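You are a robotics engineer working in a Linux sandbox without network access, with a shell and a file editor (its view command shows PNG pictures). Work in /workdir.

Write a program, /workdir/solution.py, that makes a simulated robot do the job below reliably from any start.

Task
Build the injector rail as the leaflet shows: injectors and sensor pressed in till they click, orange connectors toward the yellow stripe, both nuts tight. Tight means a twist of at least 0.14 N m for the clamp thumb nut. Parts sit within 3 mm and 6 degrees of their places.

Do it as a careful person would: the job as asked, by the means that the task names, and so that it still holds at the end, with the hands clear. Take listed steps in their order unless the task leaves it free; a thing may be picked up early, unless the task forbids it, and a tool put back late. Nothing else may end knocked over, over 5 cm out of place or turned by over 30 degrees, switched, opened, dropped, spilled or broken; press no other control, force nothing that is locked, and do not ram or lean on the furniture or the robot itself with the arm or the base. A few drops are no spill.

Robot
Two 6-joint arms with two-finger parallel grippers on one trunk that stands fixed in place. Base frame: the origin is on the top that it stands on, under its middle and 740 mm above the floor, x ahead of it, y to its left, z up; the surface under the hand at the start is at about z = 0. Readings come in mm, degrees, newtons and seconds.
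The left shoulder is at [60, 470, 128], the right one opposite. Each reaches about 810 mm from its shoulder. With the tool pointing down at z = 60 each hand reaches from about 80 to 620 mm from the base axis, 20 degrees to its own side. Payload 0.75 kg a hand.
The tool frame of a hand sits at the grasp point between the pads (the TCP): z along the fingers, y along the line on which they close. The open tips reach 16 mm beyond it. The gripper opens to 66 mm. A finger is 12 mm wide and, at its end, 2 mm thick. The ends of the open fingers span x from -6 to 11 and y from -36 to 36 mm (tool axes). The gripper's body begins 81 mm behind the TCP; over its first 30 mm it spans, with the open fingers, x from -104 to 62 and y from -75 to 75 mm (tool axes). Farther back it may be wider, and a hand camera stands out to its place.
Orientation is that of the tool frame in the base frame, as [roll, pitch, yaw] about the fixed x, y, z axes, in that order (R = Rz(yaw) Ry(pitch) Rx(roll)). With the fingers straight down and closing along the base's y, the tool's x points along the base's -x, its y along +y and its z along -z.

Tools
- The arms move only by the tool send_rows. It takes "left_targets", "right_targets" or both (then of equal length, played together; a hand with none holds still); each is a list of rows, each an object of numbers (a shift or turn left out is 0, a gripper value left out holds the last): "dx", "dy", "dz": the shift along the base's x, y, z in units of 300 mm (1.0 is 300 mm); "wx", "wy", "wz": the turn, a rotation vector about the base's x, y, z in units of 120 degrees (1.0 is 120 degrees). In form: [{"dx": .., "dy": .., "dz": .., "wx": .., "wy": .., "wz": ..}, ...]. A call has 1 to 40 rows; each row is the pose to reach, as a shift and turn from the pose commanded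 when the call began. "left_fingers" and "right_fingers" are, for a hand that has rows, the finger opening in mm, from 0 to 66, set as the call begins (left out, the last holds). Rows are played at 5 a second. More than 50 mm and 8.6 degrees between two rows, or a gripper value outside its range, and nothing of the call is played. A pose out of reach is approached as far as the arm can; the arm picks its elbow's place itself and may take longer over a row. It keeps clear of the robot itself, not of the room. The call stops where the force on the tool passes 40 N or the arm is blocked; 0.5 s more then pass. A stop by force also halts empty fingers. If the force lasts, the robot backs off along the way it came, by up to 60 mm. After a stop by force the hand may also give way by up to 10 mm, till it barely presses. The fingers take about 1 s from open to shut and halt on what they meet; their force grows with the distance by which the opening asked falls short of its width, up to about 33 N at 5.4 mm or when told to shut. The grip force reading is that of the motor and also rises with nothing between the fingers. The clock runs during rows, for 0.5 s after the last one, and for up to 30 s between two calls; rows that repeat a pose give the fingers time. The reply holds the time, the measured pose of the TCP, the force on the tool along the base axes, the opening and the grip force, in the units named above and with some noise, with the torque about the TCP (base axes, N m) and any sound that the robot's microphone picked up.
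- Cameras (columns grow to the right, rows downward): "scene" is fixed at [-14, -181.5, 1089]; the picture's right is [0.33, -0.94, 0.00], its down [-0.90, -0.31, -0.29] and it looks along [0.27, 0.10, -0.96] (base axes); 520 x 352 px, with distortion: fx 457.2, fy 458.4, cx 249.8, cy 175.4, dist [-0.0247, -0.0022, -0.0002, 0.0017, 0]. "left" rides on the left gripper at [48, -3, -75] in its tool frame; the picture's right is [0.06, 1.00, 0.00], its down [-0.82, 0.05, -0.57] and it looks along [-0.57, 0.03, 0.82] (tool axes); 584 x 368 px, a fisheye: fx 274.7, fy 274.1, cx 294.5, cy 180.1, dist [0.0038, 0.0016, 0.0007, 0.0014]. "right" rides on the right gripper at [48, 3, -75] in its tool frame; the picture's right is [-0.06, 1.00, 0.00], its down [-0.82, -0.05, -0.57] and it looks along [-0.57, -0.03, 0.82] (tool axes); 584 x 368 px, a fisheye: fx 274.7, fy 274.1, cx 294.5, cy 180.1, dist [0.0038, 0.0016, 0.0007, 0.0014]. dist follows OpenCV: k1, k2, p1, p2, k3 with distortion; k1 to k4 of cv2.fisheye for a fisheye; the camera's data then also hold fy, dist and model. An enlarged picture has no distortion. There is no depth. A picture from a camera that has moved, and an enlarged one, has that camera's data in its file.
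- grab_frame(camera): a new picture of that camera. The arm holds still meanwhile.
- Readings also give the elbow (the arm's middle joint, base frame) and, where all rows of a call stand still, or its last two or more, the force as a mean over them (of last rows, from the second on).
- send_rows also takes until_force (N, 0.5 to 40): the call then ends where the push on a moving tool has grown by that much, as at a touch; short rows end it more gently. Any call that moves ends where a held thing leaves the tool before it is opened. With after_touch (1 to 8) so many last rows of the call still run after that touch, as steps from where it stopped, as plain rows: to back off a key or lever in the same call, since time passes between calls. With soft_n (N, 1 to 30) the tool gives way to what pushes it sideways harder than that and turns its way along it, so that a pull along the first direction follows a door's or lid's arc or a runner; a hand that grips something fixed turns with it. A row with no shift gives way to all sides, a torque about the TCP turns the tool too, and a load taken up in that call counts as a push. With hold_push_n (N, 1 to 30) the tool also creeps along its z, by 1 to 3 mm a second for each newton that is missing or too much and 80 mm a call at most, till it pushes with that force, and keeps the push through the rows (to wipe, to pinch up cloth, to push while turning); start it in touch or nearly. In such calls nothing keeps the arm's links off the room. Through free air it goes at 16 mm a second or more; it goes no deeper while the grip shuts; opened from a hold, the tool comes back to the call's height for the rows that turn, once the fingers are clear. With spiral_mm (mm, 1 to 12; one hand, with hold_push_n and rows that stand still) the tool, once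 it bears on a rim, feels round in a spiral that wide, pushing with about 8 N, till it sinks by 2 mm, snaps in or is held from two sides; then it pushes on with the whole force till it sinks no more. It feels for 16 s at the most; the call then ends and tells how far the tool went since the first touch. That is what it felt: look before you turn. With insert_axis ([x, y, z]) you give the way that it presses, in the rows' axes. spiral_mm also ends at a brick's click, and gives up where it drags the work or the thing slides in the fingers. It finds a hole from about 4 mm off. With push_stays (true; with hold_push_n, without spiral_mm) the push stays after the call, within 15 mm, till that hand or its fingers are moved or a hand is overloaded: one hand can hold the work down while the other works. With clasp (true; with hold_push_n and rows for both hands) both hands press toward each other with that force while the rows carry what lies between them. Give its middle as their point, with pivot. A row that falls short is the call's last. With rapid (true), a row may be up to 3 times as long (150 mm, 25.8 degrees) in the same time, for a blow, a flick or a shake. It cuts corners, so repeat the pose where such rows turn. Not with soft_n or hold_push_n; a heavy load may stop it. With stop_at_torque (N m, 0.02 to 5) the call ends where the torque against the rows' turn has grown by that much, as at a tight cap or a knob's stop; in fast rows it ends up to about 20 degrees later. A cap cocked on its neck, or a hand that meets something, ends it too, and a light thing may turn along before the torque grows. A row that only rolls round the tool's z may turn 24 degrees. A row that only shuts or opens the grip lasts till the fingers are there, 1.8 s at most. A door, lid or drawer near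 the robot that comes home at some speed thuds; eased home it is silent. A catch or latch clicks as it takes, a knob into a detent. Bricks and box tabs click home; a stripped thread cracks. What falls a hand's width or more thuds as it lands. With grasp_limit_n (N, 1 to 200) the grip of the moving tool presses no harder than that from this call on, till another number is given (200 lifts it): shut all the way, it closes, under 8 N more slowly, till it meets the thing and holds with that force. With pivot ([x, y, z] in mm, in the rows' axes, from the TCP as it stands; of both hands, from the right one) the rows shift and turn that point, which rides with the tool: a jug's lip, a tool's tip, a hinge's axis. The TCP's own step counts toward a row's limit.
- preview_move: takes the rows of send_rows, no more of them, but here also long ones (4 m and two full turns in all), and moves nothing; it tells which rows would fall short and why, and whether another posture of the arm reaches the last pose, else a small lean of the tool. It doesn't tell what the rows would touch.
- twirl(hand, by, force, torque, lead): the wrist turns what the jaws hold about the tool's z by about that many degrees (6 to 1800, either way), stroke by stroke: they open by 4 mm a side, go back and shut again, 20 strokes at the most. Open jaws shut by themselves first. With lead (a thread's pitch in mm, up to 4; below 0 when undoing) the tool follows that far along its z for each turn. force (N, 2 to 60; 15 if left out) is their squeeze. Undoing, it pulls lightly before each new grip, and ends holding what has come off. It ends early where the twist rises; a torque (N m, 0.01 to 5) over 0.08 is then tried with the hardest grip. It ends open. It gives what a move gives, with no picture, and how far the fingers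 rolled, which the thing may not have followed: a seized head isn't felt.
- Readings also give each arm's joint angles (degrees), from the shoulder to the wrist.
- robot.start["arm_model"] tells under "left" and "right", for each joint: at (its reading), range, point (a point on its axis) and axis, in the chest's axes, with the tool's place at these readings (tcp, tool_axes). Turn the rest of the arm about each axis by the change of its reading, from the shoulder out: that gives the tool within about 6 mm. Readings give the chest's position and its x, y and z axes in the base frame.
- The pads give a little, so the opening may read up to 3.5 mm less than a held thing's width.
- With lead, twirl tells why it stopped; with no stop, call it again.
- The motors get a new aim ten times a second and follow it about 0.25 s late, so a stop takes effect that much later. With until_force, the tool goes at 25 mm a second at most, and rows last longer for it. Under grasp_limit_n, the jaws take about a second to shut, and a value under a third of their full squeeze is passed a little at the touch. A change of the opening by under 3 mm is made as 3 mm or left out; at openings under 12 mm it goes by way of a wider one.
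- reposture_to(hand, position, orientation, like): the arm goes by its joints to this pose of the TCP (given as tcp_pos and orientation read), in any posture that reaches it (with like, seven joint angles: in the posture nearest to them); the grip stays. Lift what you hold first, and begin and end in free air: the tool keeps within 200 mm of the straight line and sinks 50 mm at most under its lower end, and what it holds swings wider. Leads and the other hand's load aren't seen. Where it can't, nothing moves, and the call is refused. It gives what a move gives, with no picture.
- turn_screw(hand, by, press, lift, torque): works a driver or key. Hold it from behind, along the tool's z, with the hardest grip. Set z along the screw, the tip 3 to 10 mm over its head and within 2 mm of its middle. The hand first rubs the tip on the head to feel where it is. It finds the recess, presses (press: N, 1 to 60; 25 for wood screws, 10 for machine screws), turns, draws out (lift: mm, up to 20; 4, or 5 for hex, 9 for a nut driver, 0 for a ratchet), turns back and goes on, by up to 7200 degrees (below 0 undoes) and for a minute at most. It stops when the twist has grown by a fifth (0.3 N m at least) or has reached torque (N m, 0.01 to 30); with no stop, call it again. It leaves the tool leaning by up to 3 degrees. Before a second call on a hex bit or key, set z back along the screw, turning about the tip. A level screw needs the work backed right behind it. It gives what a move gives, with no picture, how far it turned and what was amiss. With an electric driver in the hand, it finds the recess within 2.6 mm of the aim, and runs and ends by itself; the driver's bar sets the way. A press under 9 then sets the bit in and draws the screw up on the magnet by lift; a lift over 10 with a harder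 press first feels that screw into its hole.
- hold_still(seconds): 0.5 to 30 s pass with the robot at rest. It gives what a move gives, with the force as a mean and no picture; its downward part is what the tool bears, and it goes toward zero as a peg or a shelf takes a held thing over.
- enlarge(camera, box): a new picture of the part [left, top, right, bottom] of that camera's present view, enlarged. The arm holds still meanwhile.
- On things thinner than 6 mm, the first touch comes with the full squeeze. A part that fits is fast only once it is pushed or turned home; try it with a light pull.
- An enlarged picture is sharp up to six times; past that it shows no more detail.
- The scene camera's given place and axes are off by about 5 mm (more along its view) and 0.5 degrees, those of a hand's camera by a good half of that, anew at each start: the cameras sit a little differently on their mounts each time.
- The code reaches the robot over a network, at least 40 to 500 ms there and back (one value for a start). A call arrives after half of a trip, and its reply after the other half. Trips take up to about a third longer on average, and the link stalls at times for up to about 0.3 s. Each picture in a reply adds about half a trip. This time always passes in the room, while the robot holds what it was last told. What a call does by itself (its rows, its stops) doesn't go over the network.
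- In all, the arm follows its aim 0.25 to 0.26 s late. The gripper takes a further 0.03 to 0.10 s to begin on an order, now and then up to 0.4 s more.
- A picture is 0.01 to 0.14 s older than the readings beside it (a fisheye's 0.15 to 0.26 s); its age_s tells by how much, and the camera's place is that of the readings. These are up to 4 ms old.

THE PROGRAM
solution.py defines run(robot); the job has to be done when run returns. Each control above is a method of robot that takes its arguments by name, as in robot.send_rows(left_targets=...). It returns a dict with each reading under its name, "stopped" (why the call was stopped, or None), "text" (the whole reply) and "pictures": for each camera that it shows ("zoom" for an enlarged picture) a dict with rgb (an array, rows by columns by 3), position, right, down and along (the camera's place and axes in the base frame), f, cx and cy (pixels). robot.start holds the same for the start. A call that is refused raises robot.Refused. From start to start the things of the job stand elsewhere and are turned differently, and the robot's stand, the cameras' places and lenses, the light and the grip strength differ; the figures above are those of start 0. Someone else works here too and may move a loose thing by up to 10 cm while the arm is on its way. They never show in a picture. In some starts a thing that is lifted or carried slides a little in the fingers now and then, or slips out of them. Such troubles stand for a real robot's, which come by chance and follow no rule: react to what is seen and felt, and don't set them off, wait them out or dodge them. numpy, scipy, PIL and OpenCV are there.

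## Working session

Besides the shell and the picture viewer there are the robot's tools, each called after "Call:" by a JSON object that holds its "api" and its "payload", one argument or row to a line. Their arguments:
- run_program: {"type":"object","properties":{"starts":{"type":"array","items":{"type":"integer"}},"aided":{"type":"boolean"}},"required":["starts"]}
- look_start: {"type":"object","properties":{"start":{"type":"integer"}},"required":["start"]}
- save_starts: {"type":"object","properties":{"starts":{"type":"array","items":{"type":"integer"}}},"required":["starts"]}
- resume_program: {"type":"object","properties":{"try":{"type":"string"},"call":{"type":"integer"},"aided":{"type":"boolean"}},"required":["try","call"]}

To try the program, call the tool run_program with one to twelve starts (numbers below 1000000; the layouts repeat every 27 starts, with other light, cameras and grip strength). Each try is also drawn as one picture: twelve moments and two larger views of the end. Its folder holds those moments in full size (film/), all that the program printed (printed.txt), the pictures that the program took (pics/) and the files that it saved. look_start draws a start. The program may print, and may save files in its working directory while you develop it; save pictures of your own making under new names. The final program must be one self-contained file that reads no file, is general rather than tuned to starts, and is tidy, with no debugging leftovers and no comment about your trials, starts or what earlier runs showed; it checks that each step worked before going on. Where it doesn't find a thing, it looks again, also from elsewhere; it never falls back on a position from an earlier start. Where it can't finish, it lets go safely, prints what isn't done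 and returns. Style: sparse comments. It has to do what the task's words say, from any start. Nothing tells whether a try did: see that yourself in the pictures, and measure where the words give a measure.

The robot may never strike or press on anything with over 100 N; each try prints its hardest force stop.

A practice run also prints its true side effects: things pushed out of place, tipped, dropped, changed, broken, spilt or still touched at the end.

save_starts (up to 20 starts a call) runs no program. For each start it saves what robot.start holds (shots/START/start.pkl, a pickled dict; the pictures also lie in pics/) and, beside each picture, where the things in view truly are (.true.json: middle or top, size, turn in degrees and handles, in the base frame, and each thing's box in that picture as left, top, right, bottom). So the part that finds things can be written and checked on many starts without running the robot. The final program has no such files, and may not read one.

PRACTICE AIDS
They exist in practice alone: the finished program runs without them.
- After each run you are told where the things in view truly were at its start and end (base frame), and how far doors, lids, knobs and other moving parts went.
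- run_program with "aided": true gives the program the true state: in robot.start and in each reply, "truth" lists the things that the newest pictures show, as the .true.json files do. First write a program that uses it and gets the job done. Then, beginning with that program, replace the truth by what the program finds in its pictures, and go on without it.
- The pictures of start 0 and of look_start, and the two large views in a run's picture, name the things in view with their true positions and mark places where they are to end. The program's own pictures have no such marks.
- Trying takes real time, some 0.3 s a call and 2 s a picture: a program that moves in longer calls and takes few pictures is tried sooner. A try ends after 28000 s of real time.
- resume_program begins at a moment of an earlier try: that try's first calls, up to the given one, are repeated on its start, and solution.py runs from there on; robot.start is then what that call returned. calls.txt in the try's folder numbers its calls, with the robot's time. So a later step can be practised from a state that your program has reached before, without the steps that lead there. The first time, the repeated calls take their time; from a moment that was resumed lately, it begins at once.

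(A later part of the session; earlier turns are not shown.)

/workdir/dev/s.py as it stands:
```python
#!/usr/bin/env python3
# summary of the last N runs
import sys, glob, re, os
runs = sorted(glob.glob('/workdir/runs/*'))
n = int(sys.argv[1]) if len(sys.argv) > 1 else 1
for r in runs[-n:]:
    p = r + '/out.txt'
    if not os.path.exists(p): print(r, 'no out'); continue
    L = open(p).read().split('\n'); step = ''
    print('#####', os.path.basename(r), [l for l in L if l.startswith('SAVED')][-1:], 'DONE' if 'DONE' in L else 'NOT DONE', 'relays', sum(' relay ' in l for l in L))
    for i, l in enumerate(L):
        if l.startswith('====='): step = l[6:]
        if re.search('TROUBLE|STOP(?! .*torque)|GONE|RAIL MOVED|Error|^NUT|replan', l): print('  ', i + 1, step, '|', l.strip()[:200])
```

Call:
{"api": "run_program", "payload": {
  "starts": [4,5,6,7,12,14,16,18,21,23,25,26],
  "aided": true
}}

```text
start 4: the program ran to its end; ended at 1729 s after 967 calls; force stops 0; side effects: none; picture: runs/057_start4/film.png
truly, at the start (base frame, mm): injector rail body middle [260.0, 49.0, 45.0], turned 18.0 degrees; injector seal middle [396.0, 424.0, 6.0], turned -167.0 degrees; injector seal middle [349.0, 169.0, 6.0], turned 44.0 degrees; injector seal middle [238.0, 261.0, 6.0], turned -125.0 degrees; injector seal middle [267.0, 205.0, 6.0], turned -165.0 degrees; clamp bar middle [147.0, -258.0, 4.0], turned -125.0 degrees; gas injector middle [262.0, 493.0, 10.0], turned 62.0 degrees; gas injector middle [400.0, 327.0, 10.0], turned 176.0 degrees; gas injector middle [185.0, 397.0, 10.0], turned 103.0 degrees; gas injector middle [380.0, 503.0, 10.0], turned -113.0 degrees; clamp thumb nut middle [286.0, -129.0, 8.0], turned -21.0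 degrees; clamp thumb nut middle [361.0, -347.0, 8.0], turned 131.0 degrees; pressure sensor middle [248.0, -75.0, 11.0], turned 16.0 degrees; sensor block middle [360.0, -260.0, 10.0], turned -90.0 degrees; injector block middle [315.0, 350.0, 16.0], turned -90.0 degrees; leaflet middle [583.0, 133.0, 133.0], turned -96.0 degrees
truly, at the end (base frame, mm): injector rail body middle [259.0, 48.0, 45.0], turned 22.0 degrees; injector seal middle [303.0, 66.0, 35.0], turned 136.0 degrees; injector seal middle [192.0, 21.0, 35.0], turned 162.0 degrees; injector seal middle [266.0, 51.0, 35.0], turned -86.0 degrees; injector seal middle [229.0, 36.0, 35.0], turned -87.0 degrees; clamp bar middle [248.0, 43.0, 78.0], turned 22.0 degrees; gas injector middle [306.0, 60.0, 53.0], turned 21.0 degrees; gas injector middle [195.0, 14.0, 53.0], turned 24.0 degrees; gas injector middle [269.0, 45.0, 53.0], turned 22.0 degrees; gas injector middle [232.0, 30.0, 53.0], turned 23.0 degrees; clamp thumb nut middle [161.0, 8.0, 90.0], turned -4.0 degrees; clamp thumb nut middle [334.0, 79.0, 90.0], turned -102.0 degrees; pressure sensor middle [366.0, 92.0, 43.0], turned -69.0 degrees; injector block middle [315.0, 350.0, 16.0], turned -90.0 degrees; sensor block middle [360.0, -260.0, 10.0], turned -90.0 degrees

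start 5: the program ran to its end; ended at 1798 s after 1017 calls; force stops 0; side effects: none; picture: runs/057_start5/film.png
truly, at the start (base frame, mm): injector rail body middle [224.0, -74.0, 45.0], turned -164.0 degrees; injector seal middle [271.0, 68.0, 6.0], turned 87.0 degrees; injector seal middle [39.0, 253.0, 6.0], turned 64.0 degrees; injector seal middle [218.0, 175.0, 6.0], turned -25.0 degrees; injector seal middle [259.0, 168.0, 6.0], turned 79.0 degrees; clamp bar middle [172.0, -287.0, 4.0], turned -134.0 degrees; gas injector middle [218.0, 272.0, 10.0], turned -17.0 degrees; gas injector middle [122.0, 302.0, 10.0], turned -24.0 degrees; gas injector middle [326.0, 83.0, 10.0], turned 172.0 degrees; gas injector middle [87.0, 187.0, 10.0], turned 122.0 degrees; clamp thumb nut middle [501.0, -265.0, 8.0], turned -139.0 degrees; clamp thumb nut middle [399.0, -221.0, 8.0], turned -12.0 degrees; pressure sensor middle [430.0, -13.0, 11.0], turned -9.0 degrees; injector block middle [315.0, 300.0, 16.0], turned -90.0 degrees; leaflet middle [596.0, 18.0, 133.0], turned -84.0 degrees; sensor block middle [360.0, -310.0, 10.0], turned -90.0 degrees
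truly, at the end (base frame, mm): injector rail body middle [224.0, -82.0, 45.0], turned -165.0 degrees; injector seal middle [295.0, -64.0, 35.0], turned 5.0 degrees; injector seal middle [256.0, -74.0, 35.0], turned 156.0 degrees; injector seal middle [178.0, -94.0, 35.0], turned 126.0 degrees; injector seal middle [217.0, -84.0, 35.0], turned -47.0 degrees; clamp bar middle [237.0, -78.0, 78.0], turned -165.0 degrees; gas injector middle [293.0, -56.0, 53.0], turned -166.0 degrees; gas injector middle [215.0, -77.0, 53.0], turned -165.0 degrees; gas injector middle [177.0, -87.0, 53.0], turned -165.0 degrees; gas injector middle [254.0, -67.0, 53.0], turned -165.0 degrees; clamp thumb nut middle [146.0, -102.0, 90.0], turned 39.0 degrees; clamp thumb nut middle [327.0, -55.0, 90.0], turned -92.0 degrees; pressure sensor middle [113.0, -111.0, 43.0], turned -149.0 degrees; injector block middle [315.0, 300.0, 16.0], turned -90.0 degrees; sensor block middle [360.0, -310.0, 10.0], turned -90.0 degrees

start 6: the program ran to its end; ended at 1119 s after 557 calls; force stops 3, the hardest at 40 N; side effects: none; picture: runs/057_start6/film.png
truly, at the start (base frame, mm): injector rail body middle [254.0, -209.0, 45.0], turned 77.0 degrees; injector seal middle [272.0, 6.0, 6.0], turned 51.0 degrees; injector seal middle [126.0, -66.0, 6.0], turned -98.0 degrees; injector seal middle [400.0, -14.0, 6.0], turned 156.0 degrees; injector seal middle [140.0, -3.0, 6.0], turned -114.0 degrees; clamp bar middle [103.0, -242.0, 4.0], turned 72.0 degrees; gas injector middle [47.0, 237.0, 10.0], turned -163.0 degrees; gas injector middle [240.0, 74.0, 10.0], turned -8.0 degrees; gas injector middle [173.0, 220.0, 10.0], turned 173.0 degrees; gas injector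 middle [416.0, 226.0, 10.0], turned 10.0 degrees; clamp thumb nut middle [380.0, -104.0, 8.0], turned 106.0 degrees; clamp thumb nut middle [398.0, -201.0, 8.0], turned -53.0 degrees; pressure sensor middle [241.0, -545.0, 11.0], turned -6.0 degrees; injector block middle [315.0, 150.0, 16.0], turned -90.0 degrees; leaflet middle [587.0, -70.0, 133.0], turned -96.0 degrees; sensor block middle [360.0, -460.0, 10.0], turned -90.0 degrees
truly, at the end (base frame, mm): injector rail body middle [241.0, -239.0, 45.0], turned 70.0 degrees; injector seal middle [216.0, -264.0, 37.0], turned 160.0 degrees; injector seal middle [215.0, -307.0, 35.0], turned 150.0 degrees; injector seal middle [244.0, -232.0, 35.0], turned -43.0 degrees; injector seal middle [258.0, -195.0, 35.0], turned 137.0 degrees; clamp bar middle [103.0, -242.0, 4.0], turned 72.0 degrees; gas injector middle [47.0, 237.0, 10.0], turned -163.0 degrees; gas injector middle [222.0, -309.0, 53.0], turned 70.0 degrees; gas injector middle [173.0, 220.0, 10.0], turned 173.0 degrees; gas injector middle [416.0, 226.0, 10.0], turned 10.0 degrees; clamp thumb nut middle [380.0, -104.0, 8.0], turned 106.0 degrees; clamp thumb nut middle [398.0, -201.0, 8.0], turned -53.0 degrees; pressure sensor middle [241.0, -545.0, 11.0], turned -6.0 degrees; sensor block middle [360.0, -460.0, 10.0], turned -90.0 degrees; injector block middle [315.0, 150.0, 16.0], turned -90.0 degrees

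start 7: the program ran to its end; ended at 1500 s after 860 calls; force stops 0; side effects: none; picture: runs/057_start7/film.png
truly, at the start (base frame, mm): injector rail body middle [259.0, 45.0, 45.0], turned -96.0 degrees; injector seal middle [399.0, 256.0, 6.0], turned 163.0 degrees; injector seal middle [464.0, 356.0, 6.0], turned 22.0 degrees; injector seal middle [463.0, 291.0, 6.0], turned -32.0 degrees; injector seal middle [193.0, 384.0, 6.0], turned -112.0 degrees; clamp bar middle [134.0, -289.0, 4.0], turned 130.0 degrees; gas injector middle [208.0, 479.0, 10.0], turned 69.0 degrees; gas injector middle [58.0, 328.0, 10.0], turned 52.0 degrees; gas injector middle [84.0, 208.0, 10.0], turned -162.0 degrees; gas injector middle [386.0, 49.0, 10.0], turned -53.0 degrees; clamp thumb nut middle [132.0, -40.0, 8.0], turned -110.0 degrees; clamp thumb nut middle [387.0, -173.0, 8.0], turned 28.0 degrees; pressure sensor middle [308.0, -163.0, 11.0], turned -81.0 degrees; sensor block middle [360.0, -260.0, 10.0], turned -90.0 degrees; injector block middle [315.0, 350.0, 16.0], turned -90.0 degrees; hose clip middle [660.0, 570.0, 6.0], turned -90.0 degrees
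truly, at the end (base frame, mm): injector rail body middle [256.0, 44.0, 45.0], turned -96.0 degrees; injector seal middle [251.0, -3.0, 35.0], turned -61.0 degrees; clamp bar middle [258.0, 56.0, 78.0], turned -97.0 degrees; gas injector middle [244.0, -2.0, 53.0], turned -97.0 degrees; gas injector middle [253.0, 77.0, 53.0], turned -97.0 degrees; gas injector middle [249.0, 37.0, 53.0], turned -98.0 degrees; gas injector middle [258.0, 117.0, 53.0], turned -96.0 degrees; clamp thumb nut middle [268.0, 150.0, 90.0], turned 153.0 degrees; clamp thumb nut middle [247.0, -37.0, 90.0], turned 118.0 degrees; pressure sensor middle [244.0, -71.0, 43.0], turned -156.0 degrees; injector block middle [315.0, 350.0, 16.0], turned -90.0 degrees; sensor block middle [360.0, -260.0, 10.0], turned -90.0 degrees

start 12: the program ran to its end; ended at 2314 s after 1167 calls; force stops 0; side effects: none; picture: runs/057_start12/film.png
truly, at the start (base frame, mm): injector rail body middle [148.0, -110.0, 45.0], turned -91.0 degrees; injector seal middle [266.0, 7.0, 6.0], turned -166.0 degrees; injector seal middle [374.0, -41.0, 6.0], turned -61.0 degrees; injector seal middle [274.0, -62.0, 6.0], turned -105.0 degrees; injector seal middle [494.0, 100.0, 6.0], turned 131.0 degrees; clamp bar middle [231.0, -596.0, 4.0], turned -96.0 degrees; gas injector middle [160.0, 128.0, 10.0], turned -87.0 degrees; gas injector middle [369.0, 96.0, 10.0], turned 180.0 degrees; gas injector middle [493.0, 238.0, 10.0], turned 65.0 degrees; gas injector middle [275.0, 305.0, 10.0], turned -105.0 degrees; clamp thumb nut middle [292.0, -439.0, 8.0], turned 43.0 degrees; clamp thumb nut middle [259.0, -254.0, 8.0], turned 146.0 degrees; pressure sensor middle [326.0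, -142.0, 11.0], turned -94.0 degrees; injector block middle [315.0, 150.0, 16.0], turned -90.0 degrees; leaflet middle [526.0, -198.0, 133.0], turned -93.0 degrees; sensor block middle [360.0, -460.0, 10.0], turned -90.0 degrees
truly, at the end (base frame, mm): injector rail body middle [148.0, -113.0, 45.0], turned -91.0 degrees; injector seal middle [148.0, -120.0, 35.0], turned -2.0 degrees; injector seal middle [149.0, -80.0, 35.0], turned 21.0 degrees; injector seal middle [148.0, -160.0, 35.0], turned 67.0 degrees; clamp bar middle [149.0, -99.0, 78.0], turned 89.0 degrees; gas injector middle [142.0, -40.0, 53.0], turned -91.0 degrees; gas injector middle [140.0, -160.0, 53.0], turned -90.0 degrees; gas injector middle [141.0, -120.0, 53.0], turned -91.0 degrees; gas injector middle [141.0, -80.0, 53.0], turned -92.0 degrees; clamp thumb nut middle [149.0, -6.0, 90.0], turned -20.0 degrees; clamp thumb nut middle [147.0, -194.0, 90.0], turned -12.0 degrees; pressure sensor middle [146.0, -228.0, 43.0], turned -57.0 degrees; sensor block middle [360.0, -460.0, 10.0], turned -90.0 degrees; injector block middle [315.0, 150.0, 16.0], turned -90.0 degrees; leaflet middle [526.0, -198.0, 133.0], turned -93.0 degrees

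start 14: the program ran to its end; ended at 2067 s after 1146 calls; force stops 0; side effects: none; picture: runs/057_start14/film.png
truly, at the start (base frame, mm): injector rail body middle [245.0, -118.0, 45.0], turned 91.0 degrees; injector seal middle [173.0, 306.0, 6.0], turned 44.0 degrees; injector seal middle [323.0, 445.0, 6.0], turned 19.0 degrees; injector seal middle [234.0, 382.0, 6.0], turned -117.0 degrees; injector seal middle [311.0, 89.0, 6.0], turned 177.0 degrees; clamp bar middle [74.0, -212.0, 4.0], turned -78.0 degrees; gas injector middle [95.0, 290.0, 10.0], turned 15.0 degrees; gas injector middle [85.0, -8.0, 10.0], turned -169.0 degrees; gas injector middle [203.0, 209.0, 10.0], turned -4.0 degrees; gas injector middle [67.0, 110.0, 10.0], turned 121.0 degrees; clamp thumb nut middle [216.0, 69.0, 8.0], turned -133.0 degrees; clamp thumb nut middle [212.0, -343.0, 8.0], turned -142.0 degrees; pressure sensor middle [133.0, -283.0, 11.0], turned -93.0 degrees; leaflet middle [520.0, 48.0, 133.0], turned -110.0 degrees; injector block middle [265.0, 250.0, 16.0], turned -90.0 degrees; sensor block middle [310.0, -360.0, 10.0], turned -90.0 degrees
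truly, at the end (base frame, mm): injector rail body middle [237.0, -122.0, 45.0], turned 90.0 degrees; injector seal middle [236.0, -74.0, 35.0], turned -99.0 degrees; clamp bar middle [238.0, -133.0, 78.0], turned 90.0 degrees; gas injector middle [244.0, -114.0, 53.0], turned 91.0 degrees; gas injector middle [244.0, -74.0, 53.0], turned 91.0 degrees; gas injector middle [244.0, -194.0, 53.0], turned 90.0 degrees; gas injector middle [244.0, -154.0, 53.0], turned 90.0 degrees; clamp thumb nut middle [237.0, -40.0, 90.0], turned -47.0 degrees; clamp thumb nut middle [238.0, -228.0, 90.0], turned -54.0 degrees; pressure sensor middle [236.0, -6.0, 43.0], turned 149.0 degrees; sensor block middle [310.0, -360.0, 10.0], turned -90.0 degrees; injector block middle [265.0, 250.0, 16.0], turned -90.0 degrees; hose clip middle [610.0, 470.0, 6.0], turned -90.0 degrees

start 16: the program ran to its end; ended at 1901 s after 1063 calls; force stops 0; side effects: none; picture: runs/057_start16/film.png
truly, at the start (base frame, mm): injector rail body middle [282.0, -62.0, 45.0], turned -89.0 degrees; injector seal middle [424.0, 249.0, 6.0], turned -60.0 degrees; injector seal middle [88.0, 353.0, 6.0], turned -138.0 degrees; injector seal middle [112.0, 135.0, 6.0], turned 45.0 degrees; injector seal middle [131.0, 35.0, 6.0], turned -155.0 degrees; clamp bar middle [157.0, -348.0, 4.0], turned 173.0 degrees; gas injector middle [254.0, 184.0, 10.0], turned -33.0 degrees; gas injector middle [308.0, 164.0, 44.0], turned -71.0 degrees; gas injector middle [108.0, 214.0, 10.0], turned 115.0 degrees; gas injector middle [131.0, -102.0, 10.0], turned 105.0 degrees; clamp thumb nut middle [365.0, -41.0, 8.0], turned 92.0 degrees; clamp thumb nut middle [355.0, -441.0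, 8.0], turned 97.0 degrees; pressure sensor middle [310.0, -279.0, 11.0], turned 66.0 degrees; sensor block middle [360.0, -360.0, 10.0], turned -90.0 degrees; injector block middle [326.0, 273.0, 16.0], turned -96.0 degrees; leaflet middle [549.0, -42.0, 133.0], turned -79.0 degrees
truly, at the end (base frame, mm): injector rail body middle [282.0, -62.0, 45.0], turned -89.0 degrees; injector seal middle [283.0, -109.0, 35.0], turned -24.0 degrees; clamp bar middle [282.0, -49.0, 78.0], turned 91.0 degrees; gas injector middle [274.0, 10.0, 53.0], turned -89.0 degrees; gas injector middle [275.0, -110.0, 53.0], turned -90.0 degrees; gas injector middle [274.0, -30.0, 53.0], turned -89.0 degrees; gas injector middle [275.0, -70.0, 53.0], turned -89.0 degrees; clamp thumb nut middle [283.0, -144.0, 90.0], turned 176.0 degrees; clamp thumb nut middle [281.0, 44.0, 90.0], turned 85.0 degrees; pressure sensor middle [283.0, -178.0, 43.0], turned -103.0 degrees; sensor block middle [360.0, -360.0, 10.0], turned -90.0 degrees; injector block middle [326.0, 273.0, 16.0], turned -96.0 degrees

start 18: the program ran to its end; ended at 2225 s after 1105 calls; force stops 0; side effects: none; picture: runs/057_start18/film.png
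truly, at the start (base frame, mm): injector rail body middle [120.0, -128.0, 45.0], turned -178.0 degrees; injector seal middle [360.0, 99.0, 6.0], turned -176.0 degrees; injector seal middle [81.0, 247.0, 6.0], turned -125.0 degrees; injector seal middle [249.0, 80.0, 6.0], turned 34.0 degrees; injector seal middle [163.0, 111.0, 6.0], turned 40.0 degrees; clamp bar middle [371.0, -245.0, 4.0], turned -7.0 degrees; gas injector middle [428.0, 259.0, 10.0], turned 18.0 degrees; gas injector middle [260.0, -19.0, 10.0], turned -117.0 degrees; gas injector middle [392.0, 46.0, 10.0], turned -98.0 degrees; gas injector middle [346.0, 402.0, 10.0], turned 93.0 degrees; clamp thumb nut middle [159.0, -334.0, 8.0], turned 57.0 degrees; clamp thumb nut middle [432.0, -130.0, 8.0], turned 112.0 degrees; pressure sensor middle [239.0, -346.0, 11.0], turned 30.0 degrees; injector block middle [315.0, 250.0, 16.0], turned -90.0 degrees; leaflet middle [586.0, 26.0, 133.0], turned -85.0 degrees; sensor block middle [360.0, -360.0, 10.0], turned -90.0 degrees
truly, at the end (base frame, mm): injector rail body middle [119.0, -132.0, 45.0], turned -179.0 degrees; injector seal middle [112.0, -132.0, 35.0], turned 157.0 degrees; injector seal middle [72.0, -132.0, 35.0], turned -28.0 degrees; injector seal middle [191.0, -131.0, 35.0], turned 10.0 degrees; injector seal middle [152.0, -131.0, 35.0], turned -152.0 degrees; clamp bar middle [131.0, -131.0, 78.0], turned -179.0 degrees; gas injector middle [71.0, -125.0, 53.0], turned -179.0 degrees; gas injector middle [192.0, -124.0, 53.0], turned 179.0 degrees; gas injector middle [152.0, -124.0, 53.0], turned -180.0 degrees; gas injector middle [111.0, -125.0, 53.0], turned -179.0 degrees; clamp thumb nut middle [38.0, -133.0, 90.0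], turned -8.0 degrees; clamp thumb nut middle [226.0, -130.0, 90.0], turned -75.0 degrees; pressure sensor middle [4.0, -133.0, 43.0], turned -180.0 degrees; sensor block middle [360.0, -360.0, 10.0], turned -90.0 degrees; injector block middle [315.0, 250.0, 16.0], turned -90.0 degrees

start 21: the program ran to its end; ended at 1726 s after 930 calls; force stops 0; side effects: none; picture: runs/057_start21/film.png
truly, at the start (base frame, mm): injector rail body middle [296.0, 20.0, 45.0], turned 91.0 degrees; injector seal middle [191.0, 417.0, 6.0], turned -172.0 degrees; injector seal middle [94.0, 93.0, 6.0], turned -32.0 degrees; injector seal middle [140.0, 97.0, 6.0], turned 25.0 degrees; injector seal middle [366.0, -8.0, 6.0], turned -80.0 degrees; clamp bar middle [119.0, -298.0, 4.0], turned 144.0 degrees; gas injector middle [401.0, 397.0, 10.0], turned -22.0 degrees; gas injector middle [322.0, 524.0, 10.0], turned 139.0 degrees; gas injector middle [407.0, 307.0, 10.0], turned -20.0 degrees; gas injector middle [408.0, 158.0, 10.0], turned 116.0 degrees; clamp thumb nut middle [71.0, 30.0, 8.0], turned 104.0 degrees; clamp thumb nut middle [405.0, -56.0, 8.0], turned 16.0 degrees; pressure sensor middle [391.0, 66.0, 11.0], turned -137.0 degrees; injector block middle [315.0, 350.0, 16.0], turned -90.0 degrees; leaflet middle [557.0, 165.0, 133.0], turned -91.0 degrees; sensor block middle [360.0, -260.0, 10.0], turned -90.0 degrees
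truly, at the end (base frame, mm): injector rail body middle [295.0, 20.0, 45.0], turned 91.0 degrees; injector seal middle [295.0, 28.0, 35.0], turned -110.0 degrees; injector seal middle [297.0, -52.0, 35.0], turned -101.0 degrees; injector seal middle [296.0, -12.0, 35.0], turned -146.0 degrees; clamp bar middle [295.0, 7.0, 78.0], turned -89.0 degrees; gas injector middle [302.0, 28.0, 53.0], turned 91.0 degrees; gas injector middle [303.0, -52.0, 53.0], turned 92.0 degrees; gas injector middle [303.0, -12.0, 53.0], turned 92.0 degrees; gas injector middle [301.0, 68.0, 53.0], turned 92.0 degrees; clamp thumb nut middle [293.0, 102.0, 90.0], turned 65.0 degrees; clamp thumb nut middle [297.0, -86.0, 90.0], turned 4.0 degrees; pressure sensor middle [292.0, 136.0, 43.0], turned 47.0 degrees; injector block middle [315.0, 350.0, 16.0], turned -90.0 degrees; sensor block middle [360.0, -260.0, 10.0], turned -90.0 degrees; leaflet middle [557.0, 165.0, 133.0], turned -91.0 degrees

start 23: the program ran to its end; ended at 532 s after 306 calls; force stops 0; side effects: ir seal0 on the floor; picture: runs/057_start23/film.png
truly, at the start (base frame, mm): injector rail body middle [207.0, 55.0, 45.0], turned -141.0 degrees; injector seal middle [411.0, 437.0, 6.0], turned -159.0 degrees; injector seal middle [124.0, 240.0, 6.0], turned 6.0 degrees; injector seal middle [146.0, 336.0, 6.0], turned -145.0 degrees; injector seal middle [424.0, 345.0, 6.0], turned -121.0 degrees; clamp bar middle [249.0, -194.0, 4.0], turned -93.0 degrees; gas injector middle [235.0, 410.0, 10.0], turned 177.0 degrees; gas injector middle [29.0, 332.0, 10.0], turned -121.0 degrees; gas injector middle [536.0, 327.0, 10.0], turned 75.0 degrees; gas injector middle [5.0, 169.0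, 10.0], turned 98.0 degrees; clamp thumb nut middle [70.0, -274.0, 8.0], turned -92.0 degrees; clamp thumb nut middle [296.0, -129.0, 8.0], turned 27.0 degrees; pressure sensor middle [190.0, -116.0, 11.0], turned 32.0 degrees; sensor block middle [360.0, -260.0, 10.0], turned -90.0 degrees; injector block middle [286.0, 339.0, 16.0], turned -94.0 degrees
truly, at the end (base frame, mm): injector rail body middle [207.0, 55.0, 45.0], turned -141.0 degrees; injector seal middle [232.0, 75.0, 35.0], turned 48.0 degrees; injector seal middle [170.0, 25.0, 37.0], turned -48.0 degrees; injector seal middle [263.0, 100.0, 35.0], turned 4.0 degrees; clamp bar middle [249.0, -194.0, 4.0], turned -93.0 degrees; gas injector middle [235.0, 410.0, 10.0], turned 177.0 degrees; gas injector middle [29.0, 332.0, 10.0], turned -121.0 degrees; gas injector middle [536.0, 327.0, 10.0], turned 75.0 degrees; gas injector middle [5.0, 169.0, 10.0], turned 98.0 degrees; clamp thumb nut middle [70.0, -274.0, 8.0], turned -92.0 degrees; clamp thumb nut middle [296.0, -129.0, 8.0], turned 27.0 degrees; pressure sensor middle [190.0, -116.0, 11.0], turned 32.0 degrees; injector block middle [286.0, 339.0, 16.0], turned -94.0 degrees; sensor block middle [360.0, -260.0, 10.0], turned -90.0 degrees

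start 25: the program ran to its end; ended at 2004 s after 1185 calls; force stops 0; side effects: none; picture: runs/057_start25/film.png
truly, at the start (base frame, mm): injector rail body middle [302.0, -60.0, 45.0], turned -91.0 degrees; injector seal middle [124.0, 290.0, 6.0], turned -22.0 degrees; injector seal middle [233.0, -85.0, 6.0], turned 12.0 degrees; injector seal middle [406.0, 47.0, 6.0], turned -93.0 degrees; injector seal middle [244.0, 142.0, 6.0], turned 107.0 degrees; clamp bar middle [252.0, -354.0, 4.0], turned -82.0 degrees; gas injector middle [418.0, 346.0, 10.0], turned 158.0 degrees; gas injector middle [141.0, 135.0, 10.0], turned 179.0 degrees; gas injector middle [120.0, 1.0, 10.0], turned -4.0 degrees; gas injector middle [443.0, 195.0, 10.0], turned 70.0 degrees; clamp thumb nut middle [416.0, -140.0, 8.0], turned 117.0 degrees; clamp thumb nut middle [170.0, -388.0, 8.0], turned -168.0 degrees; pressure sensor middle [408.0, -200.0, 11.0], turned 83.0 degrees; injector block middle [315.0, 250.0, 16.0], turned -90.0 degrees; leaflet middle [594.0, -92.0, 133.0], turned -93.0 degrees; sensor block middle [360.0, -360.0, 10.0], turned -90.0 degrees
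truly, at the end (base frame, mm): injector rail body middle [297.0, -60.0, 45.0], turned -91.0 degrees; injector seal middle [297.0, -107.0, 35.0], turned 158.0 degrees; clamp bar middle [297.0, -49.0, 78.0], turned -90.0 degrees; gas injector middle [291.0, 13.0, 53.0], turned -91.0 degrees; gas injector middle [290.0, -108.0, 53.0], turned -90.0 degrees; gas injector middle [291.0, -28.0, 53.0], turned -90.0 degrees; gas injector middle [290.0, -68.0, 53.0], turned -90.0 degrees; clamp thumb nut middle [298.0, 46.0, 90.0], turned 87.0 degrees; clamp thumb nut middle [297.0, -142.0, 90.0], turned 178.0 degrees; pressure sensor middle [296.0, -176.0, 43.0], turned -78.0 degrees; sensor block middle [360.0, -360.0, 10.0], turned -90.0 degrees; injector block middle [315.0, 250.0, 16.0], turned -90.0 degrees

start 26: the program ran to its end; ended at 3152 s after 1349 calls; force stops 1, the hardest at 40 N; side effects: none; picture: runs/057_start26/film.png
truly, at the start (base frame, mm): injector rail body middle [372.0, -108.0, 45.0], turned -95.0 degrees; injector seal middle [244.0, 113.0, 6.0], turned 108.0 degrees; injector seal middle [215.0, -71.0, 6.0], turned -164.0 degrees; injector seal middle [165.0, 270.0, 6.0], turned 88.0 degrees; injector seal middle [445.0, 309.0, 6.0], turned -91.0 degrees; clamp bar middle [243.0, -339.0, 4.0], turned -93.0 degrees; gas injector middle [187.0, -5.0, 10.0], turned 55.0 degrees; gas injector middle [465.0, 139.0, 10.0], turned 130.0 degrees; gas injector middle [181.0, 340.0, 10.0], turned 168.0 degrees; gas injector middle [395.0, 137.0, 10.0], turned 91.0 degrees; clamp thumb nut middle [274.0, -80.0, 8.0], turned -119.0 degrees; clamp thumb nut middle [313.0, -348.0, 8.0], turned 59.0 degrees; pressure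 sensor middle [262.0, -402.0, 15.0], turned -34.0 degrees; injector block middle [315.0, 200.0, 16.0], turned -90.0 degrees; leaflet middle [567.0, -136.0, 133.0], turned -86.0 degrees; sensor block middle [360.0, -410.0, 10.0], turned -90.0 degrees
truly, at the end (base frame, mm): injector rail body middle [371.0, -108.0, 45.0], turned -94.0 degrees; injector seal middle [376.0, -36.0, 35.0], turned -74.0 degrees; injector seal middle [367.0, -156.0, 35.0], turned 179.0 degrees; clamp bar middle [372.0, -96.0, 79.0], turned 86.0 degrees; gas injector middle [369.0, -35.0, 53.0], turned -95.0 degrees; gas injector middle [366.0, -75.0, 53.0], turned -94.0 degrees; gas injector middle [360.0, -155.0, 53.0], turned -94.0 degrees; gas injector middle [363.0, -115.0, 53.0], turned -94.0 degrees; clamp thumb nut middle [201.0, -48.0, 10.0], turned 115.0 degrees; clamp thumb nut middle [366.0, -356.0, 8.0], turned 59.0 degrees; pressure sensor middle [362.0, -223.0, 43.0], turned -94.0 degrees; sensor block middle [360.0, -410.0, 10.0], turned -90.0 degrees; injector block middle [315.0, 200.0, 16.0], turned -90.0 degrees
```

```bash
cd /workdir; python3 dev/s.py 12 | cut -c1-190; grep -h "hardest press" runs/057*/out.txt | grep -o "so far: [0-9]* N" | sort | uniq -c
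```

```text
##### 057_start12 ['SAVED step12 2299.2 cpu 172'] DONE relays 4
   291 injector 2 | STOP stopped in row 6 (left hand): the held thing left the tool; the commanded pose is now the measured one [ 3.3 -1.9  0.6] [0.03, 0.15, 0.01]
   292 injector 2 | TROUBLE Stopped('the left arm was stopped: stopped in row 6 (left hand): the held thing left the tool; the commanded pose is now the measured one')
   348 injector 2 | TROUBLE Missing('the injector is not where it was put')
   365 injector 2 | TROUBLE Trouble('the seal does not sit in its port')
   637 nut 2 | NUT 5.631677112400523 [np.float64(0.265)] ([148.0, -5.0, 90.0], -19.0, 0) ([147.0, -111.0, 45.0], -90.0, 0)
   697 nut 1 | NUT 5.583555372064529 [np.float64(0.27499999999999997)] ([147.0, -194.0, 90.0], -12.0, 0) ([148.0, -113.0, 45.0], -91.0, 0)
##### 057_start14 ['SAVED step12 2052.6 cpu 124'] DONE relays 3
   133 seal 3 | TROUBLE Trouble('the seal does not sit in its port')
   564 nut 2 | NUT 5.536659999952866 [np.float64(0.335)] ([238.0, -227.0, 90.0], -56.0, 0) ([240.0, -120.0, 45.0], 89.0, 0)
   627 nut 1 | NUT 5.695984561619704 [np.float64(0.385)] ([237.0, -40.0, 90.0], -47.0, 0) ([237.0, -122.0, 45.0], 90.0, 0)
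##### 057_start16 ['SAVED step12 1888.2 cpu 120'] DONE relays 4
   349 injector 1 | GONE
   567 nut 2 | NUT 5.491564415320855 [np.float64(0.305)] ([281.0, 45.0, 90.0], 85.0, 0) ([283.0, -62.0, 45.0], -89.0, 0)
   625 nut 1 | NUT 5.577790259766181 [np.float64(0.235)] ([283.0, -144.0, 90.0], 176.0, 0) ([282.0, -62.0, 45.0], -89.0, 0)
##### 057_start18 ['SAVED step12 2213.0 cpu 136'] DONE relays 3
   205 seal 1 | TROUBLE Trouble('the seal does not sit in its port')
   290 injector 3 | GONE
   388 injector 1 | replan [-0.54  0.97 -1.95  0.3  -0.46 -0.16]
   570 nut 2 | NUT 5.520140341537118 [np.float64(0.255)] ([226.0, -131.0, 90.0], -76.0, 0) ([119.0, -132.0, 45.0], -179.0, 0)
   654 nut 1 | NUT 5.7328621754685365 [np.float64(0.27)] ([38.0, -133.0, 90.0], -8.0, 0) ([119.0, -132.0, 45.0], -179.0, 0)
##### 057_start21 ['SAVED step12 1714.9 cpu 129'] DONE relays 4
   272 injector 2 | replan [ 0.1   0.19 -1.65  0.83 -0.01 -0.2 ]
   532 nut 2 | NUT 5.5182718931978325 [np.float64(0.39)] ([296.0, -87.0, 90.0], 3.0, 0) ([294.0, 20.0, 45.0], 91.0, 0)
   612 nut 1 | NUT 5.517367618317761 [np.float64(0.27)] ([293.0, 102.0, 90.0], 65.0, 0) ([295.0, 20.0, 45.0], 91.0, 0)
##### 057_start23 ['SAVED step03 309.8 cpu 30'] NOT DONE relays 0
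   186 seal 1 | TROUBLE Trouble('the seal does not sit in its port')
   189 seal 1 | TROUBLE Trouble('there is no way to carry the seal')
   197 seal 1 | TROUBLE Trouble('the seal does not sit in its port')
   200 seal 1 | TROUBLE Trouble('there is no way to carry the seal')
   208 seal 1 | TROUBLE Trouble('the seal does not sit in its port')
   211 seal 1 | TROUBLE Trouble('there is no way to carry the seal')
   219 seal 1 | TROUBLE Trouble('the seal does not sit in its port')
   222 seal 1 | TROUBLE Trouble('there is no way to carry the seal')
   230 seal 1 | TROUBLE Trouble('the seal does not sit in its port')
   233 seal 1 | TROUBLE Trouble('there is no way to carry the seal')
   241 seal 1 | TROUBLE Trouble('the seal does not sit in its port')
##### 057_start25 ['SAVED step12 1992.1 cpu 115'] DONE relays 4
   137 seal 2 | STOP stopped in row 5 (right hand): the held thing left the tool; the commanded pose is now the measured one [-0.1  3.9  0.4] [-0.21, 0.02, 0.0]
   138 seal 2 | TROUBLE Stopped('the right arm was stopped: stopped in row 5 (right hand): the held thing left the tool; the commanded pose is now the measured one')
   305 injector 2 | TROUBLE Missing('the seal is not where it was put')
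   341 injector 2 | replan [-0.36 -2.4   0.05  0.06  1.5  -0.49]
   344 injector 2 | replan [ 0.58  0.48 -0.18  0.13  0.22  0.11]
   598 nut 2 | NUT 5.472967193282392 [np.float64(0.365)] ([299.0, 49.0, 90.0], 88.0, 0) ([299.0, -58.0, 45.0], -90.0, 0)
   676 nut 1 | NUT 5.533386820782295 [np.float64(0.315)] ([297.0, -142.0, 90.0], 178.0, 0) ([297.0, -60.0, 45.0], -91.0, 0)
##### 057_start26 ['SAVED step10 1426.0 cpu 121'] NOT DONE relays 31
   188 seal 1 | STOP stopped in row 2 (right hand): the held thing left the tool; the commanded pose is now the measured one [1.1 2.3 0.6] [0.01, 0.01, -0.03]
   189 seal 1 | TROUBLE Stopped('the right arm was stopped: stopped in row 2 (right hand): the held thing left the tool; the commanded pose is now the measured one')
   283 injector 3 | TROUBLE Trouble('the injector sits badly in the fingers')
   410 injector 1 | STOP stopped in row 2 (left hand): the held thing left the tool; the commanded pose is now the measured one [-1.1  1.3 -0.2] [-0.06, -0.08, -0.04]
   411 injector 1 | TROUBLE Stopped('the left arm was stopped: stopped in row 2 (left hand): the held thing left the tool; the commanded pose is now the measured one')
   568 nut 2 | STOP stopped in row 3 (right hand): the force on the tool passed its limit at 40 N (the readings are from after the stop); the commanded pose is now the measured one [ 9.2 13.
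   569 nut 2 | TROUBLE Stopped('the right arm was stopped: stopped in row 3 (right hand): the force on the tool passed its limit at 40 N (the readings are from after the stop); the commanded
   581 nut 2 | GONE
   593 nut 2 | TROUBLE Trouble('the hand does not get to the nut')
   604 nut 2 | GONE
   621 nut 2 | GONE
   639 nut 2 | replan [   0.41   -6.3    -0.46  -17.59 -178.32  -14.64]
   644 nut 2 | replan [ 0.53 -0.78 -1.83 -3.09 -1.62 -0.03]
   649 nut 2 | replan [-0.46 -0.32  0.12  0.33 -1.11  0.03]
   663 nut 2 | TROUBLE Trouble('the hand does not get to the nut')
   670 nut 2 | replan [ 0.97  0.13  0.2  -0.8  -1.68  0.02]
   682 nut 2 | GONE
   694 nut 2 | replan [   0.48   -1.19   -4.09 -160.48   71.92   26.7 ]
   704 nut 2 | replan [-1.36  1.86 -1.38 -7.18 -2.11 -0.29]
   716 nut 2 | GONE
   738 nut 2 | TROUBLE Trouble('there is no way to carry the nut')
   755 nut 2 | replan [ 0.15 -0.02 -1.73  1.32  0.71 -0.02]
   768 nut 2 | replan [ -2.29 -15.8   -1.81  -1.02  -0.22  -0.  ]
   773 nut 2 | replan [ 1.64 13.94 -0.19  1.13  0.19  0.  ]
   778 nut 2 | replan [ 0.7   0.13  0.33 -1.66 -1.04 -0.02]
   783 nut 2 | replan [ 0.12 -1.03  0.09  0.98 -1.31 -0.  ]
   797 nut 2 | TROUBLE Trouble('the hand does not get to the nut')
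   804 nut 2 | replan [ 1.31 -0.6   0.44 -2.12 -1.82  0.02]
   818 nut 2 | replan [  0.4  -13.28  -1.88  -0.6   -0.2   -0.  ]
   823 nut 2 | replan [ 0.88 13.26  0.34 -1.88 -0.36  0.  ]
   833 nut 2 | GONE
   846 nut 2 | replan [ -0.05  -0.19  -1.57 140.1  110.47  -1.39]
   856 nut 2 | GONE
   868 nut 2 | replan [  -0.04    0.88   -1.77 -121.08  131.85   -0.96]
   873 nut 2 | replan [ 0.44 -0.65  0.6  -4.35 -1.33 -0.05]
   878 nut 2 | replan [ 0.15  0.15 -0.06  3.41 -1.9   0.  ]
   883 nut 2 | replan [ 0.22  0.66 -0.2   3.94  3.74  0.13]
   884 nut 2 | TROUBLE Trouble('could not get hold of the nut')
   890 nut 2 | replan [-0.64 -0.41  0.08 -6.91  0.06 -0.03]
   905 nut 2 | TROUBLE Trouble('the nut is not in the fingers')
   926 nut 2 | GONE
   941 nut 2 | replan [-0.7  -0.75 -1.23 -4.29 -0.87  0.01]
   946 nut 2 | replan [-0.07 -0.01 -0.39  3.99 -1.23  0.07]
   975 nut 2 | TROUBLE Trouble('the hand does not get to the nut')
   1003 nut 2 | if max(a.reply['time_s'] for a in self.arms) > TIME_CAP: raise RuntimeError('time cap') #dev
   1005 nut 2 | RuntimeError: time cap
##### 057_start4 ['SAVED step12 1719.1 cpu 105'] DONE relays 3
   99 seal 3 | STOP stopped in row 3 (left hand): the held thing left the tool; the commanded pose is now the measured one [ 0.7 -1.2 -1. ] [0.21, 0.12, -0.01]
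   100 seal 3 | TROUBLE Stopped('the left arm was stopped: stopped in row 3 (left hand): the held thing left the tool; the commanded pose is now the measured one')
   516 nut 2 | NUT 5.572823430353024 [np.float64(0.265)] ([160.0, 7.0, 90.0], -6.0, 0) ([260.0, 44.0, 45.0], 20.0, 0)
   523 nut 1 | GONE
   598 nut 1 | NUT 5.603586533067648 [np.float64(0.275)] ([334.0, 79.0, 90.0], -102.0, 0) ([259.0, 48.0, 45.0], 22.0, 0)
##### 057_start5 ['SAVED step12 1785.0 cpu 135'] DONE relays 4
   133 seal 3 | TROUBLE Trouble('the seal does not sit in its port')
   555 nut 2 | NUT 5.5181731683359985 [np.float64(0.32)] ([328.0, -54.0, 90.0], -93.0, 0) ([225.0, -79.0, 45.0], -166.0, 0)
   614 nut 1 | NUT 5.5760006842937555 [np.float64(0.29000000000000004)] ([146.0, -102.0, 90.0], 39.0, 0) ([224.0, -82.0, 45.0], -165.0, 0)
##### 057_start6 ['SAVED step05 541.3 cpu 41'] NOT DONE relays 11
   242 injector 3 | TROUBLE Missing('the seal is not where it was put')
   259 seal 1 | TROUBLE Trouble('the seal is not in the fingers')
   280 seal 1 | TROUBLE Trouble('the seal is not in the fingers')
   297 seal 1 | STOP stopped in row 3 (right hand): the held thing left the tool; the commanded pose is now the measured one [1.7 1.6 1.7] [-0.18, 0.14, 0.07]
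   298 seal 1 | TROUBLE Stopped('the right arm was stopped: stopped in row 3 (right hand): the held thing left the tool; the commanded pose is now the measured one')
   318 seal 1 | STOP stopped in row 1 (right hand): the held thing left the tool; the commanded pose is now the measured one [-0.5  0.   0.1] [0.09, -0.15, -0.02]
   319 seal 1 | TROUBLE Stopped('the right arm was stopped: stopped in row 1 (right hand): the held thing left the tool; the commanded pose is now the measured one')
   339 seal 1 | STOP stopped in row 3 (right hand): the held thing left the tool; the commanded pose is now the measured one [ 0.   0.3 -0.2] [-0.08, -0.03, 0.02]
   340 seal 1 | TROUBLE Stopped('the right arm was stopped: stopped in row 3 (right hand): the held thing left the tool; the commanded pose is now the measured one')
   352 seal 1 | STOP stopped in row 3 (right hand): the held thing left the tool; the commanded pose is now the measured one [1.9 2.1 0.4] [-0.09, 0.08, 0.02]
   353 seal 1 | TROUBLE Stopped('the right arm was stopped: stopped in row 3 (right hand): the held thing left the tool; the commanded pose is now the measured one')
   371 seal 1 | STOP stopped in row 6 (right hand): the force on the tool passed its limit at 40 N (the readings are from after the stop); the commanded pose is now the measured one [ 0.4  1
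   372 seal 1 | TROUBLE Stopped('the right arm was stopped: stopped in row 6 (right hand): the force on the tool passed its limit at 40 N (the readings are from after the stop); the commande
   379 seal 1 | replan [-3.24 -3.16 -0.02  0.33 -0.11 -0.91]
   389 seal 1 | STOP stopped in row 3 (right hand): the held thing left the tool; the commanded pose is now the measured one [-1.6  0.2 -0.9] [0.13, -0.14, -0.03]
   390 seal 1 | TROUBLE Stopped('the right arm was stopped: stopped in row 3 (right hand): the held thing left the tool; the commanded pose is now the measured one')
   407 seal 1 | STOP stopped in row 6 (right hand): the held thing left the tool; the commanded pose is now the measured one [-1.  -0.4  2.8] [-0.24, 0.17, -0.01]
   408 seal 1 | TROUBLE Stopped('the right arm was stopped: stopped in row 6 (right hand): the held thing left the tool; the commanded pose is now the measured one')
   420 seal 1 | STOP stopped in row 2 (right hand): the force on the tool passed its limit at 40 N (the readings are from after the stop); the commanded pose is now the measured one [-3.8  0
   421 seal 1 | TROUBLE Stopped('the right arm was stopped: stopped in row 2 (right hand): the force on the tool passed its limit at 40 N (the readings are from after the stop); the commande
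   451 seal 1 | STOP stopped in row 2 (right hand): the force on the tool passed its limit at 40 N (the readings are from after the stop); the commanded pose is now the measured one [ 0.2  0
##### 057_start7 ['SAVED step12 1486.8 cpu 83'] DONE relays 0
   275 injector 2 | replan [-1.7  -0.04 -1.64  0.72  0.41  0.02]
   482 nut 2 | NUT 5.497284910895619 [np.float64(0.29000000000000004)] ([269.0, 152.0, 90.0], 153.0, 0) ([258.0, 46.0, 45.0], -96.0, 0)
   540 nut 1 | NUT 5.587163583455913 [np.float64(0.265)] ([247.0, -37.0, 90.0], 118.0, 0) ([256.0, 44.0, 45.0], -96.0, 0)
```

```bash
cd /workdir; sed -n 150,200p runs/057_start23/out.txt | cut -c1-200; grep -n "plan seal" runs/057_start23/out.txt | cut -c1-200;  grep -n "FOUND" runs/057_start23/out.txt
```

```text
  t302 align [-0.01  0.04 -0.2  -0.61  0.08  0.06] F [-0.3 -1.2 -1.2] open 14.1 2.6 
  t305 lower 0.3  F [ 0.1  0.3 -0.7] open 13.9 2.6 
  t305 down [-0.37  1.3  -4.18 -0.2   0.11 -0.02] F [ 0.1  0.3 -0.7] open 13.9 2.6 
  #73 rail 0.75 227 [-0.14 -0.39  0.34 -0.02  0.08 -0.05] green 0.6 yellow 0.9 lit 0.6 lit green 0.5 red 1.0
  #74 set seal 1.00 137 [ 0.01  0.65 -1.16 -0.34 -0.08  0.  ] green 1.0 lit green 1.0
SEAL [-0.41 -0.48 -1.15  0.32 -0.15 -0.  ] ([201.0, 50.0, 35.0], 1.0, 0)
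SAVED step03 309.8 cpu 30
  #75 whole rail 0.70 321 [ 0.95  0.23  0.49 -0.37  0.69  0.24] green 0.5 yellow 1.0 lit 0.9 lit green 0.6 red 0.5
===== seal 1
plan seal direct left 4.6 [148.73 337.06   5.5 ] [-64.97 -13.04 148.88   8.18  55.66  28.73] [ 0.02  0.21 -0.98] -> [170.71  23.45  34.  ] [-70.25  28.12  83.32 -11.35  73.75 -64.58] [-0.21 -0.   -0.9
  #76 seal 0.99 148 [ 0.17 -1.7  -0.37 -0.03  0.15 -0.  ] green 1.0 lit green 1.0
      touch 0.70 1.71 -0.05 [-1.3  1.9  3.2]
      touch 1.05 0.50 -0.13 [-1.5  2.3  1.2]
      touch 1.40 -0.28 -0.06 [0.9 1.6 2.9]
      touch 1.75 -0.41 0.25 [-2.4  2.9  9.4]
      touch 2.10 -0.38 0.60 [-2.   5.1 15. ]
      touch 2.45 -0.49 0.92 [-4.8  5.5 19.8]
  LEVEL left seal -0.4166150574233001 seen -0.4 [148.9  335.36   5.13]
  #77 seal 0.99 180 [-0.13 -0.17 -0.3   0.21  0.04 -0.  ] green 1.0 lit green 1.0
  t340 at [ 0.1   0.38 -0.02 -0.43 -0.09  0.2 ] F [ 2.2 -3.7 -0.4] open 28.9 0.1 
  t342 gripped [ 0.2   0.48 -0.03 -0.31 -0.01 -0.18] F [ 0.3 -1.3 -0.1] open 14.1 3.7 
     firm 0.63 slid 0.69 [-0.4   0.1   0.76 -0.    0.03 -0.01]
  #78 hold 0.63 143 [ 0.05 -0.1  -0.32 -0.01  0.   -0.  ] green 0.8 lit green 0.4
  #79 rail 1.00 130 [-1.61  1.08  0.73 -0.01  0.07 -0.15] green 1.0 red 1.0 yellow 1.0 lit 1.0
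     firm 0.89 slid 0.97 [-0.71  0.2   1.2   0.01 -0.06 -0.02]
  #80 hold 0.97 149 [ 0.45  0.21 -1.32 -0.   -0.06  0.02] green 0.9 lit green 1.0
  #81 rail 0.94 138 [ 0.17 -0.34  1.19 -0.13  0.06  0.04] red 1.0 yellow 1.0 lit 0.8
  t356 align [-0.97  1.34  6.65  0.88  0.16 -0.08] F [-0.1  0.7 -1.3] open 14.1 3.3 
  #82 rail 0.95 138 [ 0.04  0.35  1.22 -0.1   0.09 -0.1 ] red 1.0 yellow 1.0 lit 0.8
  t359 align [ 0.14 -0.11  0.34  0.07  0.22 -0.14] F [-2.1  7.1 -2.2] open 14.1 3.3 
  t362 lower 1.7  F [ 1.8 -3.8  1.3] open 14.1 3.9 
  t364 lower -0.0  F [-1.2  5.7  3.4] open 14.1 3.7 heard: thud, thud
  t364 down [ 0.65  0.87 -4.5   0.65  0.33 -0.15] F [-1.2  5.7  3.4] open 14.1 3.7 heard: thud, thud
  #83 rail 0.77 186 [ 0.    0.38  1.3  -0.02  0.06 -0.02] green 0.0 yellow 1.0 lit 0.7 lit green 0.3 red 1.0
  #84 set seal 1.00 148 [ 1.8  -0.47 -0.13  6.32 15.66  0.01] green 1.0 lit green 1.0
SEAL [ -0.53   0.45   0.42 -14.74  -8.24   0.02] ([170.0, 25.0, 37.0], -48.0, 16)
TROUBLE Trouble('the seal does not sit in its port')
  #85 whole rail 0.83 325 [ 0.8   0.81 -0.16 -0.27  0.62 -0.07] green 0.5 yellow 1.0 lit 0.8 lit green 0.7 red 1.0
===== seal 1
TROUBLE Trouble('there is no way to carry the seal')
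  #86 whole rail 0.84 326 [-0.12  0.63 -0.31 -0.11  0.65 -0.  ] green 0.4 yellow 1.0 lit 0.8 lit green 0.7 red 1.0
  #87 set seal 0.85 62 [ 1.57 -0.22  1.64 17.   13.78 -0.02] green 0.8 lit green 1.0
ADOPTED seal 60
===== seal 1
  #88 rail 0.67 223 [ 0.39 -1.1   1.07 -0.03  0.06 -0.11] green 0.0 yellow 1.0 lit 0.4 lit green 0.4 red 1.0
  #89 set seal 1.00 142 [ 1.43 -1.21  0.25  6.58 14.95 -0.01] green 1.0 lit green 1.0
SEAL [  0.21   0.74   0.24 -14.48  -7.55   0.01] ([170.0, 25.0, 37.0], -48.0, 16)
TROUBLE Trouble('the seal does not sit in its port')
  #90 whole rail 0.84 333 [ 0.38 -0.02 -0.05 -0.15  0.5   0.2 ] green 0.5 yellow 1.0 lit 0.8 lit green 0.6 red 1.0
===== seal 1
TROUBLE Trouble('there is no way to carry the seal')
70:plan seal direct left 1.7 [424.53 343.19   5.5 ] [-18.59  16.56 108.99   0.52  55.39 -76.25] [ 0.  0. -1.] -> [263.6  100.01  34.01] [-61.37  18.77  97.85   0.48  64.32 115.13] [ 0.  0. -1.]
100:plan seal direct left 1.7 [125.34 241.36   5.51] [-74.5   -6.87 141.3    0.48  46.58 115.21] [-0.  0. -1.] -> [232.75  73.46  34.  ] [-66.67  20.88  94.52   0.54  65.59  82.42] [ 0.  0. -1.]
130:plan seal direct left 1.7 [411.81 436.74   5.5 ] [ -5.3   11.95 116.14   0.55  52.82  -1.43] [ 0. -0. -1.] -> [201.79  48.69  34.  ] [-71.52  22.37  92.02   0.55  66.53 132.07] [ 0.  0. -1.]
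159:plan seal direct left 4.6 [148.73 337.06   5.5 ] [-64.97 -13.04 148.88   8.18  55.66  28.73] [ 0.02  0.21 -0.98] -> [170.71  23.45  34.  ] [-70.25  28.12  83.32 -11.35  73.75 -64.58] [-0.21 -0.   
20:FOUND square block [ 358.9  -261.79    9.81] [-0. -0.  1.]
22:FOUND bar [ 247.6  -194.58    4.07] [ 0. -0.  1.]
25:FOUND sensor [ 190.17 -116.98   10.58] [0.85 0.53 0.03]
29:FOUND nut [ 295.32 -130.05    8.09] [-0.01 -0.01  1.  ]
34:FOUND nut [  69.03 -273.67    8.  ] [ 0. -0.  1.]
36:FOUND long block [287.8  338.3   15.85] [-0.    0.01  1.  ]
39:FOUND injector [236.56 408.96  10.11] [ 0.05  1.   -0.02]
44:FOUND seal [424.53 343.19   5.5 ] [-0. -0.  1.]
48:FOUND injector [  6.08 171.06  10.  ] [0.99 0.13 0.  ]
52:FOUND seal [125.34 241.36   5.51] [ 0. -0.  1.]
54:FOUND seal [148.73 337.06   5.5 ] [ 0. -0.  1.]
58:FOUND injector [533.27 327.05  10.46] [ 0.96 -0.27 -0.04]
63:FOUND injector [ 30.08 334.17   9.8 ] [-0.85  0.52 -0.  ]
65:FOUND seal [411.81 436.74   5.5 ] [-0.  0.  1.]
```

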